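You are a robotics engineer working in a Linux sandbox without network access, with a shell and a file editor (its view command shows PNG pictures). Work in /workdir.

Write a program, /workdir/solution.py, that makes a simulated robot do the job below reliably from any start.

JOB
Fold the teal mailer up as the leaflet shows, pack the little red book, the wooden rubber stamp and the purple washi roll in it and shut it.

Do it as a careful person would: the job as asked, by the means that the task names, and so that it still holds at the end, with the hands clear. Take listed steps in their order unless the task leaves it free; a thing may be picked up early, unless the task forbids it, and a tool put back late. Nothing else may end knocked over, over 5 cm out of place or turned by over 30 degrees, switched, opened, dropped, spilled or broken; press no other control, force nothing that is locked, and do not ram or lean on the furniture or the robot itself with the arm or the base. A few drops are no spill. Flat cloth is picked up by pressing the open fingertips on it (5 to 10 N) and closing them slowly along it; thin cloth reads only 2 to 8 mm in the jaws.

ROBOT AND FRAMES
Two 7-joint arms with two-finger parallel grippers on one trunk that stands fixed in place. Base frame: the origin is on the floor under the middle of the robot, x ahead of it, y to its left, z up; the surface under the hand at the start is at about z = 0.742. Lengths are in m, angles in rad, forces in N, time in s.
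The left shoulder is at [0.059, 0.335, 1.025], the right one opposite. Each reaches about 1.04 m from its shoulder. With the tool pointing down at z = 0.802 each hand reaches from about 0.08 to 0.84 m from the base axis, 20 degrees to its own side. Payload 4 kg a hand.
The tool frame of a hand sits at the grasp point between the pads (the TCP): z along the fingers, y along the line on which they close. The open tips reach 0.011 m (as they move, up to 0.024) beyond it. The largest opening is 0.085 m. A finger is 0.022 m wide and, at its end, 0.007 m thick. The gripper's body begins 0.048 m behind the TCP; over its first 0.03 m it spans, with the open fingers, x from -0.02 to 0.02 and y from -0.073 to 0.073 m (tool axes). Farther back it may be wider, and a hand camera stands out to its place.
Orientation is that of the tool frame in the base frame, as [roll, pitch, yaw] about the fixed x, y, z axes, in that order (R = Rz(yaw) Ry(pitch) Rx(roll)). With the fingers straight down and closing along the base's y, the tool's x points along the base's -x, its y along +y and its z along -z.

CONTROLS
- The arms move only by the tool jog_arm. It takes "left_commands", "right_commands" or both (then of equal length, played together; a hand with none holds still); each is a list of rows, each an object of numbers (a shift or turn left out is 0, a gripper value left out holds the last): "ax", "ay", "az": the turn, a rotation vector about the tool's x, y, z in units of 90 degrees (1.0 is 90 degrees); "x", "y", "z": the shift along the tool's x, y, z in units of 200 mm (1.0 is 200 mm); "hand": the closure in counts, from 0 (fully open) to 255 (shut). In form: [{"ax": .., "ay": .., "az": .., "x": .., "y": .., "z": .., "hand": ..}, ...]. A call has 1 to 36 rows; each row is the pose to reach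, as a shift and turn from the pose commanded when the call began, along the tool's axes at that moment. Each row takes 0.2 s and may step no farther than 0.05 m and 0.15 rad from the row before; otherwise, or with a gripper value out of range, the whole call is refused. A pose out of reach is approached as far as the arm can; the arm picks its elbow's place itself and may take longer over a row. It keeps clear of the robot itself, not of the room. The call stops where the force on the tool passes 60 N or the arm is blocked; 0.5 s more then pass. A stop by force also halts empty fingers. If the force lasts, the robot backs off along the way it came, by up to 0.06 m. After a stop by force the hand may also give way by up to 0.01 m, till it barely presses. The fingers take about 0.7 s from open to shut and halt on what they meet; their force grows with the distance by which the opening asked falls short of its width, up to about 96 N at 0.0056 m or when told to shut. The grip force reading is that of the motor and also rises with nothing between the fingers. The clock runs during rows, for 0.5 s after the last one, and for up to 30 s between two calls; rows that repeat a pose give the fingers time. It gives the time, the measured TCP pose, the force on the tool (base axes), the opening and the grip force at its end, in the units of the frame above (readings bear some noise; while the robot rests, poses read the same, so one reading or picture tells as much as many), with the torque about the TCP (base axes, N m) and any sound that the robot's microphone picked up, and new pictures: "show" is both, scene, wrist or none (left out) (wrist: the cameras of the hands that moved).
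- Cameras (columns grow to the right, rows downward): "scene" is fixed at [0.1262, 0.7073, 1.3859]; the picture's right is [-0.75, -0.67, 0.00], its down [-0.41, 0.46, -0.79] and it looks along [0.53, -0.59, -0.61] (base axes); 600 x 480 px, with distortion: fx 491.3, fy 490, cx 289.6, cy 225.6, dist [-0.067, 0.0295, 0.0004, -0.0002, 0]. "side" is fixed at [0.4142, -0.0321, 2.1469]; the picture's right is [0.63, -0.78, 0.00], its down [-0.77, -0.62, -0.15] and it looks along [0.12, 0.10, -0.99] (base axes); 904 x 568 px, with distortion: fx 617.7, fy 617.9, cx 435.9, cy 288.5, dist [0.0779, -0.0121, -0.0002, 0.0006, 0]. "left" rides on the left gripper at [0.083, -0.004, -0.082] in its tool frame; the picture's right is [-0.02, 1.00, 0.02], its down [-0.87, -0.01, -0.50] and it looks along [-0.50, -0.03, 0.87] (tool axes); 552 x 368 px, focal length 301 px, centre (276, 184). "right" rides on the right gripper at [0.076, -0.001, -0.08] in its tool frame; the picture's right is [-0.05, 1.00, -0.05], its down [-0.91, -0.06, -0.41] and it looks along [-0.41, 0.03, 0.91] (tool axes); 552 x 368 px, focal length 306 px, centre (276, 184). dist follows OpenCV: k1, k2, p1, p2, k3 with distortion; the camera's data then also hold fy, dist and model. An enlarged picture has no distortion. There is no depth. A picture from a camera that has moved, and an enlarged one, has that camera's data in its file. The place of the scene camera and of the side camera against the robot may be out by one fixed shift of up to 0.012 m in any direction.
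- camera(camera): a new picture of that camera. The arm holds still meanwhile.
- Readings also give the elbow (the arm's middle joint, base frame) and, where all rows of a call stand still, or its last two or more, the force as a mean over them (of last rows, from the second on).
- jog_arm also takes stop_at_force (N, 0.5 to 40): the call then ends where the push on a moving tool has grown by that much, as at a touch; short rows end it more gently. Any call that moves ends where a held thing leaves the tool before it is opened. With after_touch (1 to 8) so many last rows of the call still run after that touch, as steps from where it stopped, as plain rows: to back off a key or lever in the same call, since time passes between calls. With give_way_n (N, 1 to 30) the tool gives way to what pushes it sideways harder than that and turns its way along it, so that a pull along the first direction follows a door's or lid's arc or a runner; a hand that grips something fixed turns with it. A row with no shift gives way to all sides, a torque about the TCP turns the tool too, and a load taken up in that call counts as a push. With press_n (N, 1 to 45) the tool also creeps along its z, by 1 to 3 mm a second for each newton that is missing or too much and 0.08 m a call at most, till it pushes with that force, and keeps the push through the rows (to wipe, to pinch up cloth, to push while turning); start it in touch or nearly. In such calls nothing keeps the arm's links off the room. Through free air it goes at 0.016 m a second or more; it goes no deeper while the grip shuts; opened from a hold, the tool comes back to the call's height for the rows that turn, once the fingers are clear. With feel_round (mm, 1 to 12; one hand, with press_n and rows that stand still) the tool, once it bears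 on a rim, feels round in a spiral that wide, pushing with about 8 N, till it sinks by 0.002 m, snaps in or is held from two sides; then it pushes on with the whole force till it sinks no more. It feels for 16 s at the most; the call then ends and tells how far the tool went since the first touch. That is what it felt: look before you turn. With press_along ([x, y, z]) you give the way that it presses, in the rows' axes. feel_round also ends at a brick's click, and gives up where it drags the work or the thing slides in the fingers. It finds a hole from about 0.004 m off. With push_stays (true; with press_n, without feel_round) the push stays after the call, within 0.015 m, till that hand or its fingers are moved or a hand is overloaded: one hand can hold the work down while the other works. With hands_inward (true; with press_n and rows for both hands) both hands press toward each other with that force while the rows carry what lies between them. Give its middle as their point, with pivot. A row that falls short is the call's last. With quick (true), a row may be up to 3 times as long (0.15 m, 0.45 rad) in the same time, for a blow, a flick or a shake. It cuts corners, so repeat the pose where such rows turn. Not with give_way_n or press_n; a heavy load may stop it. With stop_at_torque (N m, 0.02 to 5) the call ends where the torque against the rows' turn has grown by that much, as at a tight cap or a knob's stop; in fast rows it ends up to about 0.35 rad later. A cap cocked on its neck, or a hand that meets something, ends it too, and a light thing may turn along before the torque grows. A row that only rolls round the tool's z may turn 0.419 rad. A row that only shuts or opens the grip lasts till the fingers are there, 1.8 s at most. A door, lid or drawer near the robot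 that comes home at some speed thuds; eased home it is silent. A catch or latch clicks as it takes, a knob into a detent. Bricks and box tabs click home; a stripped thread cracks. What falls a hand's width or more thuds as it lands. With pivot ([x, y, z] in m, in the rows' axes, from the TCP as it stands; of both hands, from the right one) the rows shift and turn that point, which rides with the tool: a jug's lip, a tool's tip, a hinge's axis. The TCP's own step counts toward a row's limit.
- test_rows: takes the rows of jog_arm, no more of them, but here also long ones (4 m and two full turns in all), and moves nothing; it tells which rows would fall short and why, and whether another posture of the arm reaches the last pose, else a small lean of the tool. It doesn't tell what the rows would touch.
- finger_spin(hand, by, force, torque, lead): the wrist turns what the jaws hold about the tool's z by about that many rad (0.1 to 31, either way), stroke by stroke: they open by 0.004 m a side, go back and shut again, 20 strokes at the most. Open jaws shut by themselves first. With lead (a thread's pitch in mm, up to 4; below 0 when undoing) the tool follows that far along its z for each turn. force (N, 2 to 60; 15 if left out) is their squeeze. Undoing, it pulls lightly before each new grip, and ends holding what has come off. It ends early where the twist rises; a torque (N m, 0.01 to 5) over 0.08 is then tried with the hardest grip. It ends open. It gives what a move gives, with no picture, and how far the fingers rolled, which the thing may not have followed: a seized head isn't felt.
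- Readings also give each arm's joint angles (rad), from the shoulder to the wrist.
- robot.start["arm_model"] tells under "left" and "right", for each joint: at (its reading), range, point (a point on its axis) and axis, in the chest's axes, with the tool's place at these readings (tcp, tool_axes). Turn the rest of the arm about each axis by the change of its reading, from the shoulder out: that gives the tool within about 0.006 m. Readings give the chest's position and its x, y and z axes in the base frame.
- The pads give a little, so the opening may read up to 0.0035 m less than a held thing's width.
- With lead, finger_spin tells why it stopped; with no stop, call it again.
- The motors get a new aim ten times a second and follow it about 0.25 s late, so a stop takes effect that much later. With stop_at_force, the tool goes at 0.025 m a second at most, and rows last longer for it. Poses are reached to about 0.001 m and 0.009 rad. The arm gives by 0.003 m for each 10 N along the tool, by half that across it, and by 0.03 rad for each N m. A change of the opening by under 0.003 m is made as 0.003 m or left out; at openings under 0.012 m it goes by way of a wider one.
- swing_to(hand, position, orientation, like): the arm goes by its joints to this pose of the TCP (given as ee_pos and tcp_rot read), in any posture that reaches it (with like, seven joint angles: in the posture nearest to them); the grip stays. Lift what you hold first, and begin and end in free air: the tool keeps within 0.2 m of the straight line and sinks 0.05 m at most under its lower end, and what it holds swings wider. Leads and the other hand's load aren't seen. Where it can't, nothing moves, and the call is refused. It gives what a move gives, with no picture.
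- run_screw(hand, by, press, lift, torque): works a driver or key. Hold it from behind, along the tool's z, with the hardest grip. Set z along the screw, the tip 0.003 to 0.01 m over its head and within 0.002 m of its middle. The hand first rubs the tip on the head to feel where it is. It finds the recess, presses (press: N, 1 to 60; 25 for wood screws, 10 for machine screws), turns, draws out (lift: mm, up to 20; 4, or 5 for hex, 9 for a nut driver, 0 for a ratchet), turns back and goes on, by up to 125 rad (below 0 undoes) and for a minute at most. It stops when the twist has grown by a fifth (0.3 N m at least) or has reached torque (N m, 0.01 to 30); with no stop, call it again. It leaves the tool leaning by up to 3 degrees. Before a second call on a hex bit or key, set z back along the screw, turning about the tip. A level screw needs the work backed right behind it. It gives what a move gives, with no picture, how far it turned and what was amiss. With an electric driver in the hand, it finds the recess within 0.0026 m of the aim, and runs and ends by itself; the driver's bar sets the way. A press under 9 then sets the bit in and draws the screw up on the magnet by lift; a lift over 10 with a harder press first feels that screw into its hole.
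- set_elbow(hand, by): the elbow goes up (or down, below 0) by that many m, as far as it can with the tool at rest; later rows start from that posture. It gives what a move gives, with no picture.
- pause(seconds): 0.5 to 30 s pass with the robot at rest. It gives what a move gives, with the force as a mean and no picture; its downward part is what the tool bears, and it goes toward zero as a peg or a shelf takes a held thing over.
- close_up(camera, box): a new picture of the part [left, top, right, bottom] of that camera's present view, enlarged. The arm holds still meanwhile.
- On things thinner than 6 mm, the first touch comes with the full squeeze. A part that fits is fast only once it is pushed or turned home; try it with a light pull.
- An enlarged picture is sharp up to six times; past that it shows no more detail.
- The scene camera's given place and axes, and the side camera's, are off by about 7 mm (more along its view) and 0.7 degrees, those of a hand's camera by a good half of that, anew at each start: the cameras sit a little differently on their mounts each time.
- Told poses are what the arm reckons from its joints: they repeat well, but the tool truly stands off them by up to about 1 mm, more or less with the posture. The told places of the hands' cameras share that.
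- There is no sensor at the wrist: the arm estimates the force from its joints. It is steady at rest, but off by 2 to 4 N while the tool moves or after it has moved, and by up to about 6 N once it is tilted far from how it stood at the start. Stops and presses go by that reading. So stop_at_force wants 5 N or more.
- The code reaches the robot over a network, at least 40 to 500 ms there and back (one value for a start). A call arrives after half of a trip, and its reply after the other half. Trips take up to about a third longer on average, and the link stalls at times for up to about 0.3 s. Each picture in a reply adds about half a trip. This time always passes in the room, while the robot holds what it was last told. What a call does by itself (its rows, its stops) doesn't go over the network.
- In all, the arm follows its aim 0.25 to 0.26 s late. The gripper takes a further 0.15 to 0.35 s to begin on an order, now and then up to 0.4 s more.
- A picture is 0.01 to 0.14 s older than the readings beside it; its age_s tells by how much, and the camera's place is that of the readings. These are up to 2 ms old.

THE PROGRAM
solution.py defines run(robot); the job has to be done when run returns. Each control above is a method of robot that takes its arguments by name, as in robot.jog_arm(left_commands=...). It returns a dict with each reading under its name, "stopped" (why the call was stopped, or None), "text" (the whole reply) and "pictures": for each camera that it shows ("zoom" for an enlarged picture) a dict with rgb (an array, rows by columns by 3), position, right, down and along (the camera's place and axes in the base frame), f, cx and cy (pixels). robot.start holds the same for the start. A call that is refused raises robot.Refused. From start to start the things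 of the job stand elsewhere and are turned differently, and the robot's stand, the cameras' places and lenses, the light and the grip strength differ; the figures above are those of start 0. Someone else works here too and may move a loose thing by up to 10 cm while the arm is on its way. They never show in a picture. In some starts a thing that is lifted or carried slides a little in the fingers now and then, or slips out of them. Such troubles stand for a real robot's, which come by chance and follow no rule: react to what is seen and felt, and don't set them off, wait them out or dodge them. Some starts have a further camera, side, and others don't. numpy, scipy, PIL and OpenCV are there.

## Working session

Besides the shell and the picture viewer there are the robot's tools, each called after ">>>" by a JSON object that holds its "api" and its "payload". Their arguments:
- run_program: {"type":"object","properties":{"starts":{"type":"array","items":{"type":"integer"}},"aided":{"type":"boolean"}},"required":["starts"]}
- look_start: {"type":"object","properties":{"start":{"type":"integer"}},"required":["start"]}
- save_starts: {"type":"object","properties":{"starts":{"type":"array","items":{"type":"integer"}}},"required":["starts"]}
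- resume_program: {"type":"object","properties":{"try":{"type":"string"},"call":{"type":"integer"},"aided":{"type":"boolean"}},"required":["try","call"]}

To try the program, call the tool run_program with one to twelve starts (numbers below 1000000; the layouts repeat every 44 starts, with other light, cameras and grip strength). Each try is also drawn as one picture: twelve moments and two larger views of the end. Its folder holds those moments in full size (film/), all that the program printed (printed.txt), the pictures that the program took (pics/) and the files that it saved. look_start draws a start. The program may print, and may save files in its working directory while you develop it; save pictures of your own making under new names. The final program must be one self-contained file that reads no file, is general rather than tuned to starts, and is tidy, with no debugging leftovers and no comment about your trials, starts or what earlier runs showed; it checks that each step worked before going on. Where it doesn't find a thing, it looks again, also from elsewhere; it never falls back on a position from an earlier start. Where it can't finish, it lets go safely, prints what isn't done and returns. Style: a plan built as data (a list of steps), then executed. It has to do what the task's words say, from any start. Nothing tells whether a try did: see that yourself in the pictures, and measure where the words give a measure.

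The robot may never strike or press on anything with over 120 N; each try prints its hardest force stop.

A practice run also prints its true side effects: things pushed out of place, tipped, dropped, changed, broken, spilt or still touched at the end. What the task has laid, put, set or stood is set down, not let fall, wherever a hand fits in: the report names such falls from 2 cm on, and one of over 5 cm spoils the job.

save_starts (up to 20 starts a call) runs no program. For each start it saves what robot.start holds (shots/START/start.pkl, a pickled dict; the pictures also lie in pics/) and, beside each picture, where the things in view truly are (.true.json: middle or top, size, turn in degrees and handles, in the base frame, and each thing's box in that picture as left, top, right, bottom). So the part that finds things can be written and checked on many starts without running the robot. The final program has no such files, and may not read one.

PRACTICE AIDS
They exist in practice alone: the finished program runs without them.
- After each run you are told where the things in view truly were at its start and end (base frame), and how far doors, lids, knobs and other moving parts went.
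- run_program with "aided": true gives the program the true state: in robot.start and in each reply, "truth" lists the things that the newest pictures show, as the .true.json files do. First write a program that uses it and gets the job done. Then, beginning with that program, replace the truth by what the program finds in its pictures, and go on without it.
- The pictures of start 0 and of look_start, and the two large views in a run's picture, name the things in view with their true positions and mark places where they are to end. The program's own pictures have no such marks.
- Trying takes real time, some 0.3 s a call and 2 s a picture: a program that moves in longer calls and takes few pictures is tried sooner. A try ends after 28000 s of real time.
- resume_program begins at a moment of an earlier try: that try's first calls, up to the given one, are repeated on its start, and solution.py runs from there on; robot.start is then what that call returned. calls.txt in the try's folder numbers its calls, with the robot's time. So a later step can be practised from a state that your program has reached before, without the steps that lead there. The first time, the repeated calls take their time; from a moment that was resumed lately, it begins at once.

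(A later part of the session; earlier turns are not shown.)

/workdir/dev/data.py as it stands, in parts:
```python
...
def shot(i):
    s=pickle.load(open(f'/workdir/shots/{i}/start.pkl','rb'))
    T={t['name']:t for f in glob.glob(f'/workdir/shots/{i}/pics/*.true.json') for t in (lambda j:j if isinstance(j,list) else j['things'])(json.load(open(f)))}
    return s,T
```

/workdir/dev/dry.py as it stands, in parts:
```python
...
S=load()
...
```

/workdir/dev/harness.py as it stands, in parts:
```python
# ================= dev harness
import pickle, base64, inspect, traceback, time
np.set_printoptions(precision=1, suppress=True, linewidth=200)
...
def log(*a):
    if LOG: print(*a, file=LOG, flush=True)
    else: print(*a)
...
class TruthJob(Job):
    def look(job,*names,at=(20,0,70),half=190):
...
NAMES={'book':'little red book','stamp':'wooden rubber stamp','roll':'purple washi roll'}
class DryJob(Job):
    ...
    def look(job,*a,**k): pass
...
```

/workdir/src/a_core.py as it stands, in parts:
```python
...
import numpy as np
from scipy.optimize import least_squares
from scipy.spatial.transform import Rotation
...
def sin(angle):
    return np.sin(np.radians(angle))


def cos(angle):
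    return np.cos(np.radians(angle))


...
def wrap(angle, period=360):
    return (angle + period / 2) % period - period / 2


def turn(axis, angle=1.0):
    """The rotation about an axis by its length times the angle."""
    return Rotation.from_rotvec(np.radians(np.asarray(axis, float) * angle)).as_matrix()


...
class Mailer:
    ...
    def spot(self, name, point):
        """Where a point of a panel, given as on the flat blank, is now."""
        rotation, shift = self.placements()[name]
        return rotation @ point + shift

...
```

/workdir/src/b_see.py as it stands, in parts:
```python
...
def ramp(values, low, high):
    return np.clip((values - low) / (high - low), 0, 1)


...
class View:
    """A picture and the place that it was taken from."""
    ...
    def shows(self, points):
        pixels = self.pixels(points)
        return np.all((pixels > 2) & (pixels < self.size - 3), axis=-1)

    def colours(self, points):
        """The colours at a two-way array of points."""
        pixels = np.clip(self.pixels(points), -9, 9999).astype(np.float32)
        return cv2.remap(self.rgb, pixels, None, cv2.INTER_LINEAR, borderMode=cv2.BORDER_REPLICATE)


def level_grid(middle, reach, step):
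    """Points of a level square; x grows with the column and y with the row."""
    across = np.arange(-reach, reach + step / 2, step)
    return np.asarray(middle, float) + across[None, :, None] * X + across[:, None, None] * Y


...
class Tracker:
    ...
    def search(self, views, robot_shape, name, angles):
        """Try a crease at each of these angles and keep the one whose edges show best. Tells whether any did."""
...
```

View /tmp/a.png

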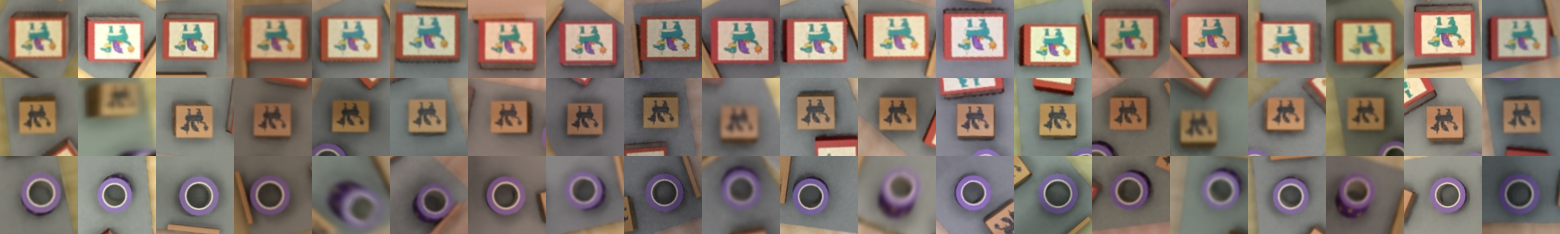

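```bash
cd /workdir && sed -i 's/^from scipy.optimize import least_squares/from scipy.optimize import least_squares/' src/a_core.py && cat > src/c_things.py <<'E'

# ---------------------------------------------------------------- seeing the things

Patch = namedtuple("Patch", "oval shift length width tint")
Look = namedtuple("Look", "height patches")
Thing = namedtuple("Thing", "top yaw length width height match")
LOOKS = {
    "book": Look(16, [Patch(False, 0, 76, 56, (0.68, -0.12, -0.3)), Patch(False, 2.3, 65, 49, (0.04, -0.1, 0.55)),
                      Patch(True, 1, 38, 28, (-0.12, 0, 0.05))]),
    "stamp": Look(17, [Patch(False, 0, 48, 42, (0.25, -0.29, 0.1)), Patch(True, 0, 26, 24, (0.14, -0.12, -0.35))]),
    "roll": Look(16, [Patch(True, 0, 48, 48, (0.24, 0.42, -0.15)), Patch(True, 0, 32, 32, (0.08, 0.08, 0.4)),
                      Patch(True, 0, 28, 28, (0, 0, -0.45))]),
}
TINT_WEIGHT = np.array([1, 1, 0.5], np.float32)


def tints(colours):
    """Redness, blueness and brightness, on scales on which light and colour cast only add a constant."""
    red, green, blue = np.moveaxis(np.log(colours + 8), -1, 0)
    return np.stack([red - green, blue - green, green], axis=-1) * TINT_WEIGHT


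def covers(patch, points):
    half = np.array([patch.length, patch.width]) / 2
    off = np.abs(points[..., :2] - (patch.shift, 0))
    outside = (np.linalg.norm(off / half, axis=-1) - 1) * half.min() if patch.oval else np.max(off - half, axis=-1)
    return ramp(outside, 1.2, -1.2)[..., None]


def sketch(look, step, slant=(0, 0, 0)):
    """Points on and round a thing's top and their tints, on a neutral ground and with the side that a slanting view shows."""
    body = look.patches[0]
    points = level_grid((0, 0, 0), step * np.ceil((body.length / 2 + 4) / step), step)
    points = points[np.abs(points[:, 0, 1]) <= body.width / 2 + 4]
    picture = np.max([covers(body, points + np.multiply(slant, look.height * part)) for part in (0.5, 1)], axis=0) * (*body.tint[:2], body.tint[2] - 0.5)
    for patch in look.patches:
        picture += covers(patch, points) * (patch.tint - picture)
    return points, (picture * TINT_WEIGHT).astype(np.float32)


def fit_thing(view, look, top, yaw, length=None):
    """Shift, turn and scale a thing's sketch till it matches the view best."""
    body, ray = look.patches[0], (top - view.place) @ turn(Z, yaw)
    points, picture = sketch(look, 1.0, ray / -ray[2])

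    def placed(guess):
        return points * (length or guess[3]) / body.length @ turn(Z, yaw + guess[2] * (not body.oval)).T + top + (*guess[:2], 0)

    def standard(tint):
        tint = tint[shown] - tint[shown].mean(axis=0)
        return tint.ravel() / max(np.linalg.norm(tint), 0.06 * np.sqrt(shown.sum()))

    def misfit(guess):
        return np.sum((standard(tints(view.colours(placed(guess)))) - wanted) ** 2) + ((guess[3] / body.length - 1) / 0.25) ** 4

    start = np.array([0, 0, 0, body.length], float)
    shown = view.shows(placed(start))
    if shown.mean() < 0.6:
        return Thing(top, yaw, body.length, body.width, look.height, 0)
    wanted = standard(picture)
    best = minimize(misfit, start, method="Nelder-Mead", options=dict(initial_simplex=start + np.eye(5, 4) * 3, xatol=0.2, fatol=1e-3))
    length = length or best.x[3]
    return Thing(top + (*best.x[:2], 0), yaw + best.x[2] * (not body.oval), length, length * body.width / body.length, look.height, 1 - best.fun / 2)


def find_thing(view, look, foot, reach, length=None):
    """The best match for a thing that stands within reach of a spot."""
    body, top = look.patches[0], foot + look.height * Z
    _, picture = sketch(look, 2.0)
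    grid, hints = level_grid((0, 0, 0), 2 * int(reach / 2 + body.length / 4 + 3), 2.0), []
    for yaw in [0] if body.oval else range(0, 360, 10):
        points = grid @ turn(Z, yaw).T + top
        seen = tints(view.colours(points))
        match = cv2.matchTemplate(seen, picture, cv2.TM_CCOEFF_NORMED)
        contrast = cv2.matchTemplate(seen, picture, cv2.TM_CCOEFF) / np.sum((picture - picture.mean(axis=(0, 1))) ** 2)
        middles = points[len(picture) // 2:, picture.shape[1] // 2:][:len(match), :match.shape[1]]
        _, best, _, (column, row) = cv2.minMaxLoc(match * ramp(contrast, 0.1, 0.5) * view.shows(middles))
        hints.append((best, yaw, middles[row, column]))
    hints.sort(key=lambda hint: -hint[0])
    return max((fit_thing(view, look, middle, yaw, length) for _, yaw, middle in hints[:5]), key=lambda thing: thing.match)
E
sed -i 's/^from scipy.optimize import least_squares/from scipy.optimize import minimize/' src/a_core.py; sed -i 's/^import pickle, base64/from scipy.optimize import least_squares\nimport pickle, base64/' dev/harness.py; sed -i '/^Thing = /d' src/e_pack.py
cat > dev/t3.py <<'E'
import sys,time; sys.path.insert(0,'dev'); from data import *
for i in range(int(sys.argv[1]),20,2):
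    s,T=shot(i); v=S.View('right',s['pictures']['right']); o=[]; t0=time.time()
    for k,n in NAMES.items():
        t=T[n]; c=np.array([*t['centre'][:2],t['foot_top_z'][1]])*1000
        f=S.find_thing(v,S.LOOKS[k],np.array([550,-200,t['foot_top_z'][0]*1000]),300); e=f.top-c
        o.append(f"{k} {f.match:.2f} "+(f"e({e[0]:.0f} {e[1]:.0f} {S.wrap(f.yaw-t['yaw'],180)*(k!='roll'):.0f} L{f.length-t['size'][0]*1000:+.0f})" if np.abs(e).max()<20 else 'WRONG' if v.shows(c) else 'absent'))
    print(i,*o,f'{time.time()-t0:.1f}s',sep=' | ')
E
export OMP_NUM_THREADS=1; python3 dev/t3.py 0 > /tmp/o1 & python3 dev/t3.py 1 > /tmp/o2; wait; cat /tmp/o1 /tmp/o2
```

```text
0 | book 0.79 e(1 3 -1 L-3) | stamp 0.80 e(-0 3 -1 L-0) | roll 0.86 e(2 4 0 L-0) | 3.3s
2 | book 0.79 e(1 7 0 L-1) | stamp 0.81 e(0 7 0 L+0) | roll 0.87 e(-1 6 -0 L+1) | 3.2s
4 | book 0.82 e(1 -1 0 L-3) | stamp 0.82 e(1 -2 1 L-0) | roll 0.00 e(8 -1 -0 L-4) | 3.1s
6 | book 0.77 e(-2 0 1 L-2) | stamp 0.82 e(-1 1 -0 L-0) | roll 0.86 e(-0 0 0 L+1) | 3.2s
8 | book 0.74 e(-8 -0 -0 L-5) | stamp 0.81 e(-6 2 -0 L-2) | roll 0.86 e(-3 2 -0 L-1) | 3.2s
10 | book 0.83 e(-4 1 -0 L+1) | stamp 0.79 e(-6 2 -1 L+2) | roll 0.87 e(-11 4 0 L+3) | 3.2s
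12 | book 0.81 e(-2 -1 -0 L-2) | stamp 0.78 e(-3 0 -0 L+0) | roll 0.90 e(-3 -0 0 L+2) | 3.2s
14 | book 0.76 e(2 5 -0 L-2) | stamp 0.83 e(2 6 0 L-0) | roll 0.88 e(2 5 -0 L+1) | 3.1s
16 | book 0.78 e(5 -3 0 L-1) | stamp 0.81 e(3 -4 1 L-0) | roll 0.89 e(4 -4 0 L+1) | 3.1s
18 | book 0.78 e(-6 -2 -1 L-3) | stamp 0.80 e(-6 -1 -1 L-1) | roll 0.89 e(-6 -1 -0 L-0) | 3.1s
1 | book 0.78 e(-0 4 -0 L-1) | stamp 0.74 e(0 4 -1 L-0) | roll 0.89 e(0 3 0 L+1) | 3.3s
3 | book 0.77 e(-1 1 0 L+0) | stamp 0.80 e(-3 -1 0 L+1) | roll 0.81 e(-4 -1 -0 L+2) | 3.1s
5 | book 0.78 e(5 -3 1 L+0) | stamp 0.82 e(3 -2 -0 L+1) | roll 0.90 e(0 -3 0 L+3) | 3.1s
7 | book 0.79 e(-4 -1 -0 L-3) | stamp 0.80 e(-2 -0 0 L-1) | roll 0.29 absent | 3.2s
9 | book 0.78 e(1 -2 0 L-3) | stamp 0.77 e(2 -2 0 L+0) | roll 0.34 absent | 3.2s
11 | book 0.83 e(1 -4 -1 L-1) | stamp 0.81 e(-2 -4 0 L+1) | roll 0.28 absent | 3.2s
13 | book 0.84 e(-3 6 1 L-1) | stamp 0.82 e(-3 6 0 L-0) | roll 0.87 e(-3 6 0 L+1) | 3.2s
15 | book 0.83 e(-4 2 -0 L-1) | stamp 0.45 absent | roll 0.28 absent | 3.2s
17 | book 0.82 e(4 2 -0 L-2) | stamp 0.82 e(5 1 0 L-0) | roll 0.89 e(4 1 0 L+2) | 3.0s
19 | book 0.83 e(0 -2 -1 L+1) | stamp 0.82 e(0 -1 -0 L+1) | roll 0.87 e(-2 -1 0 L+1) | 3.1s
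```

```bash
cd /workdir && cat > dev/t4.py <<'E'
import sys; sys.path.insert(0,'dev'); from data import *
def rim(t,k):
    L,W=np.array(t['size'][:2])*500; a=np.radians(np.arange(0,360,2)); p=np.c_[np.cos(a),np.sin(a)]
    if k!='roll': p/=np.abs(p).max(1,keepdims=True)
    return (p*[L,W])@S.turn(S.Z,t['yaw'])[:2,:2].T+np.array(t['centre'][:2])*1000
for i in range(20):
    s,T=shot(i); o=[]
    for k,others in (('book',('stamp','roll')),('stamp',('roll',))):
        t=T[NAMES[k]]; q=(np.vstack([rim(T[NAMES[n]],n) for n in others])-np.array(t['centre'][:2])*1000)@S.turn(S.Z,t['yaw'])[:2,:2]
        m=np.abs(q[:,0])<12; o.append(round(np.abs(q[m,1]).min()-t['size'][1]*500) if m.any() else '-')
    print(i,o,round(t['foot_top_z'][0]*1000-T['teal mailer']['foot_top_z'][0]*1000),end='; ')
E
python3 dev/t4.py; echo; sed -n 41,123p dev/dry.py | cut -c1-210
```

```text
0 [35, 35] 5; 1 ['-', '-'] 6; 2 [27, '-'] 5; 3 ['-', 37] 6; 4 ['-', 23] 6; 5 [49, 54] 6; 6 [35, '-'] 6; 7 ['-', 41] 6; 8 ['-', 25] 6; 9 ['-', 32] 6; 10 ['-', '-'] 6; 11 ['-', '-'] 6; 12 [14, 18] 6; 13 ['-', 35] 6; 14 ['-', '-'] 7; 15 ['-', '-'] 7; 16 ['-', '-'] 6; 17 [44, '-'] 6; 18 [27, '-'] 7; 19 ['-', 24] 7; 
    box('palm',(-15,15),(-30,30),(-90,-50)); box('block',(-52,-30),(-16,16),(-118,-77)); box('camera',(66,100),(-16,16),(-108,-72)); box('module',(38,86),(-45,45),(-156,-128))
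    return out
G=np.array([[a,b,c] for a in (-1,-.5,0,.5,1) for b in (-1,-.5,0,.5,1) for c in (-1,-.66,-.33,0,.33,.66,1) if max(abs(a),abs(b),abs(c))==1])
def cloud(p,R,w):
    out={n:(c+(G*hs)@Q.T)@R.T+p for n,(c,Q,hs) in parts(w).items()}
    a=np.linspace(0,6.28,20); out['body']=np.array([[40*np.cos(t),40*np.sin(t),z] for t in a for z in np.arange(-95,-350,-15)])@R.T+p
    return out
def sdf(pts,p,R,w):
    q=(pts-p)@R; best=(1e9,'')
    for n,(c,Q,hs) in parts(w).items():
        d=np.abs((q-c)@Q)-hs; v=(np.linalg.norm(np.maximum(d,0),axis=1)+np.minimum(d.max(1),0)).min(); best=min(best,(v,n))
    d=np.c_[np.hypot(q[:,0],q[:,1])-41,np.abs(q[:,2]+225)-130]; v=(np.linalg.norm(np.maximum(d,0),axis=1)+np.minimum(d.max(1),0)).min()
    return min(best,(v,'body'))
import cv2
PP={}
for n,pn in S.PANELS.items():
    o=pn.outline; g=np.array([[a,b] for a in np.arange(o[:,0].min(),o[:,0].max(),5) for b in np.arange(o[:,1].min(),o[:,1].max(),5) if cv2.pointPolygonTest(o.astype(np.float32),(a,b),False)>=0])
    e=np.vstack([np.linspace(a,b,int(np.linalg.norm(a-b)/4)+2) for a,b in zip(o,np.roll(o,1,0))]); g=np.vstack([g,e]); PP[n]=np.c_[g,np.full(len(g),1.5)]
class Fake:
    class Refused(Exception): pass
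    def __init__(s,start=0):
        s.start=pickle.load(open(f'/workdir/shots/{start}/start.pkl','rb')); s.t=0; s.job=None
        s.arm={h:Arm(s.start['arm_model'][h],np.array(s.start['chest position'])) for h in S.SIDE}
        s.pose={h:[np.array(s.start[h+'_ee_pos'])*1000,Rot.from_euler('xyz',s.start[h+'_tcp_rot']).as_matrix(),85] for h in S.SIDE}
        s.cmd={h:list(v) for h,v in s.pose.items()}; s.anchor={h:None for h in S.SIDE}
    def place(s,h,p,R,w):
        s.cmd[h]=[p,R,w]; z0=s.job.mailer.origin[2]; low=p[2]+R[2,2]*S.tip_reach(w)-11*abs(R[2,0])-(w/2+7)*abs(R[2,1])-z0; q=p.copy()
        if low<-3: q[2]+=3-low
        elif low<-1.15:
            q[2]-=low
            if s.anchor[h] is None: s.anchor[h]=p.copy()
            d=(p-s.anchor[h])*[1,1,0]; n=np.linalg.norm(d)
            if n>6: q-=d/n*(n-6)*0.8
        else: s.anchor[h]=None
        s.pose[h]=[q,R,w]
    def reply(s):
        r={'stopped':None,'text':'click','clock':round(s.t,1),'pictures':{}}
        for h,(p,R,w) in s.pose.items():
            r.update({h+'_ee_pos':p/1000,h+'_tcp_rot':Rot.from_matrix(R).as_euler('xyz'),h+'_gripper_width':w/1000,h+'_gripper_force':0,h+'_wrist_force':(p-s.cmd[h][0])*[1.7,1.7,1.3],h+'_wrist_torque':[0,0,0],h
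        return r
    def pause(s,seconds): s.t+=seconds; return s.reply()
    def jog_arm(s,left_commands=None,right_commands=None,**kw):
        C={h:c for h,c in (('left',left_commands),('right',right_commands)) if c}; base={h:list(s.cmd[h]) for h in C}; M=s.job.mailer
        hh=(1e9,''); tab=(1e9,''); lim=(9,''); short=0; hit={}; pl=M.placements(); pts={n:M.to_base(PP[n]@pl[n][0].T+pl[n][1]) for n in PP}; N=len(next(iter(C.values()))); j6=9; aa=999
        for i in range(N):
            for h,c in C.items():
                r=c[i]; p0,R0,_=base[h]; p=p0+R0@np.array([r['x'],r['y'],r['z']])*200; R=R0@Rot.from_rotvec(np.array([r['ax'],r['ay'],r['az']])*np.pi/2).as_matrix()
                assert np.linalg.norm(p-s.cmd[h][0])<50.01 and Rot.from_matrix(R.T@s.cmd[h][1]).magnitude()<0.1501
                s.place(h,p,R,85*(1-r['hand']/255))
                e,m=s.arm[h].ik(p,R,S.SIDE[h]); short=max(short,e); lim=min(lim,(round(float(m.min()),2),f'{h[0]}j{m.argmin()+1}')); j6=min(j6,abs(s.arm[h].q[5]))
            sk={}
            for h,a in s.arm.items():
                t,Q,P,_=a.fk(a.q); sk[h]=(np.vstack([np.linspace(P[1],P[3],12),np.linspace(P[3],P[5],16)]),np.linspace(P[5],t-Q[:,2]*150,8))
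            aa=min(aa,*(np.linalg.norm(sk[h][0][:,None]-np.vstack(sk[S.OTHER[h]])[None],axis=2).min()-110 for h in sk))
            for h in C:
                cl=cloud(*s.pose[h])
                for n,c in cl.items():
                    if not n.startswith(('pad','back')): tab=min(tab,(round(c[:,2].min()-M.origin[2]),n))
                allp=np.vstack(list(cl.values())); v,n2=sdf(allp,*s.pose[S.OTHER[h]])
                if v<hh[0]: hh=(round(v),min((sdf(c,*s.pose[S.OTHER[h]])[0],n) for n,c in cl.items())[1]+'/'+n2 if v<30 else '')
                for n,c in pts.items():
                    v,n2=sdf(c,*s.pose[h])
                    if v<6 and (n not in hit or v<hit[n][0]): hit[n]=(round(v-1.5),n2,i)
        s.t+=N*0.2+0.9
        msg=f"  t={s.t:5.1f} {'+'.join(h[0] for h in C)} n={N:2d}"
        if hh[0]<30: msg+=f' HANDS {hh}'
        if aa<40: msg+=f' HANDS-ARMS {aa:.0f}'
        if tab[0]<15: msg+=f' TABLE {tab}'
        if lim[0]<0.2 or short>1: msg+=f' LIMIT {lim} short {short:.0f}'
        if j6<0.15: msg+=f' j6={j6:.2f}'
        if hit: msg+=' '+' '.join(f'{n}:{v[0]}({v[1]}@{v[2]})' for n,v in hit.items())
        if len(msg)>20: print(msg)
        return s.reply()
if __name__=='__main__':
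    a=[float(v) for v in sys.argv[1:]]; x,y,yaw=(a+[480,200,0][len(a):])[:3]; first,last=(int(a[3]),int(a[4])) if len(a)>3 else (0,99)
    f=Fake(); job=S.DryJob(f); f.job=job; job.mailer.origin=np.array([x,y,742.]); job.mailer.yaw=yaw; job.tray=np.array([x+75,y-365,750])
    import io,contextlib
    for i,st in enumerate(S.PLAN):
        if i>last: break
        if st.action.__name__ in S.DRY_SKIP: continue
        with contextlib.redirect_stdout(io.StringIO() if i<first else sys.stdout):
            print(i,st.what); st.action(job,*st.arguments)
    print('time',f.t)
```

```bash
cd /workdir && python3 - <<'E'
import re,glob,collections,numpy as np
D=collections.OrderedDict()
for f in sorted(glob.glob('runs/03[01]_*/log.txt')):
    cur=0;k=0;fn=''
    for l in open(f):
        if l.startswith('== '): cur=int(l.split()[1]); k=0
        elif 'LOOK' in l:
            v=[float(x) for x in re.search(r'moved\(([^)]*)\)',l)[1].split()]; D.setdefault((cur,k),[fn,[]])[1].append(v); k+=1
        elif re.match(r'\d+ \d+s',l): fn=l.split()[2]
for (s,k),(fn,v) in D.items():
    if 2<=s<=16: m=np.abs(v).max(0); print(f'{s}.{k} {fn[:8]} {m[0]:.0f},{m[1]:.0f},{m[2]:.0f}',end=' | ')
E
echo; grep -h "hold_down\| press L(3" runs/031_*/log.txt | head -9 | cut -c1-100; dev/s 31 2 2 15 | grep "LOOK\|==" | sed 's/LOOK([^)]*)//' | tr '\n' ';' | cut -c1-2200
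```

```text
2.0 hold_dow 1,1,0 | 2.1 lift_by_ 9,1,1 | 2.2 crease_d 1,3,3 | 2.3 raise_fr 0,0,0 | 3.0 hold_dow 3,4,0 | 3.1 lift_by_ 0,0,0 | 3.2 raise_ba 1,2,1 | 3.3 raise_ba 0,0,0 | 4.0 hold_dow 3,4,0 | 4.1 crease_d 2,1,1 | 4.2 let_go 1,2,1 | 5.0 hold_fro 3,1,0 | 6.0 slide_ma 1,1,1 | 7.0 travel_r 2,1,0 | 7.1 fold_ear 0,1,0 | 7.2 fold_ear 2,3,1 | 7.3 fold_ear 2,2,1 | 7.4 fold_ear 2,1,1 | 7.5 fold_ear 2,1,0 | 8.0 hold_fro 3,1,0 | 9.0 travel_r 1,1,0 | 9.1 fold_ear 1,2,0 | 9.2 fold_ear 1,1,1 | 9.3 fold_ear 1,0,0 | 9.4 fold_ear 1,0,0 | 10.0 travel_r 0,1,0 | 10.1 square_b 0,0,0 | 11.0 travel_r 0,0,0 | 11.1 raise_si 2,1,1 | 12.0 roll_sid 1,1,0 | 12.1 roll_sid 2,2,1 | 12.2 roll_sid 1,2,1 | 12.3 roll_sid 1,2,1 | 13.0 hold_fro 4,1,1 | 14.0 travel_r 1,1,0 | 14.1 raise_si 1,1,0 | 15.0 roll_sid 1,2,0 | 15.1 roll_sid 1,2,0 | 15.2 roll_sid 2,4,1 | 15.3 roll_sid 1,2,0 | 16.0 slide_ma 2,1,0 | 12.4 roll_sid 0,1,0 | 12.5 roll_sid 1,1,1 | 12.6 roll_sid 2,2,0 | 12.7 roll_sid 0,1,0 | 12.8 roll_sid 0,2,1 | 15.4 roll_sid 0,1,0 | 
12 25s hold_down L(38.8 11.9 7.7) e(0.7 -0.0 10.8) F(-3 0 24) w0.0
13 26s press L(38.9 12.0 7.6) e(0.7 0.1 13.8) F(-4 2 30) w0.0
42 80s hold_down R(-13.8 6.0 4.2) e(1.0 0.9 7.5) F(-1 -0 8) w0.0
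67 122s hold_down R(1.8 -170.5 7.1) e(1.7 1.2 8.9) F(-2 0 13) w68.9 g4
8 29s hold_down L(38.0 11.5 8.2) e(0.0 -0.5 11.3) F(-4 1 27) w0.0
38 86s hold_down R(-13.7 6.1 4.4) e(1.3 1.0 7.7) F(-2 -1 10) w0.0
63 129s hold_down R(1.9 -171.1 7.6) e(1.9 0.9 9.2) F(-5 -2 14) w69.7 g4
8 25s hold_down L(38.5 12.2 7.6) e(0.5 0.1 10.8) F(-5 0 28) w0.0
36 80s hold_down R(-13.7 6.1 4.4) e(1.2 1.0 7.7) F(-2 0 10) w0.0
== 2 raise the front wall;11  ;18  front=25;28  front=161 lfe=-78 rfe=-78;32  front=96 lfe=-44 rfe=-44;== 3 raise the back wall;41  ;48  back=10 lid=-2;53  back=93 lid=8 lw=4;57  back=44 lid=1 lw=1;== 4 raise the back wall;66  ;80  front=82 back=163 lid=-26 lbe=-79 rbe=-79;86  back=99 lid=-9 rbe=-45;== 5 take hold of the front wall;92  front=89 back=97;== 6 draw the mailer out;97  ;== 7 fold the left ears in;101  lbe=-45;105  back=82;110  lbe=168;114  lbe=98;119  lfe=171;123  lfe=100 rbe=-38;== 8 change hands;130  ;== 9 fold the right ears in;134  ;139  back=76 lid=-11 rbe=162;143  rbe=95;148  rfe=172;152  rfe=100;== 10 set the back wall upright;156  ;161  back=90;== 11 raise the right outer wall;166  ;172  ro=85 rt=7 ri=7;== 12 roll the right inner wall in;177  rfe=90 rbe=90 ro=90 rt=73 ri=107;185  rt=88 ri=92;190  ;== 13 change hands;197  ;== 14 raise the left outer wall;203  ;209  lo=86 lt=6 li=6;== 15 roll the left inner wall in;214  lfe=90 lbe=90 lo=90 lt=72 li=108;220  lt=90 li=90;225  z1 tilt 1 ;
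```

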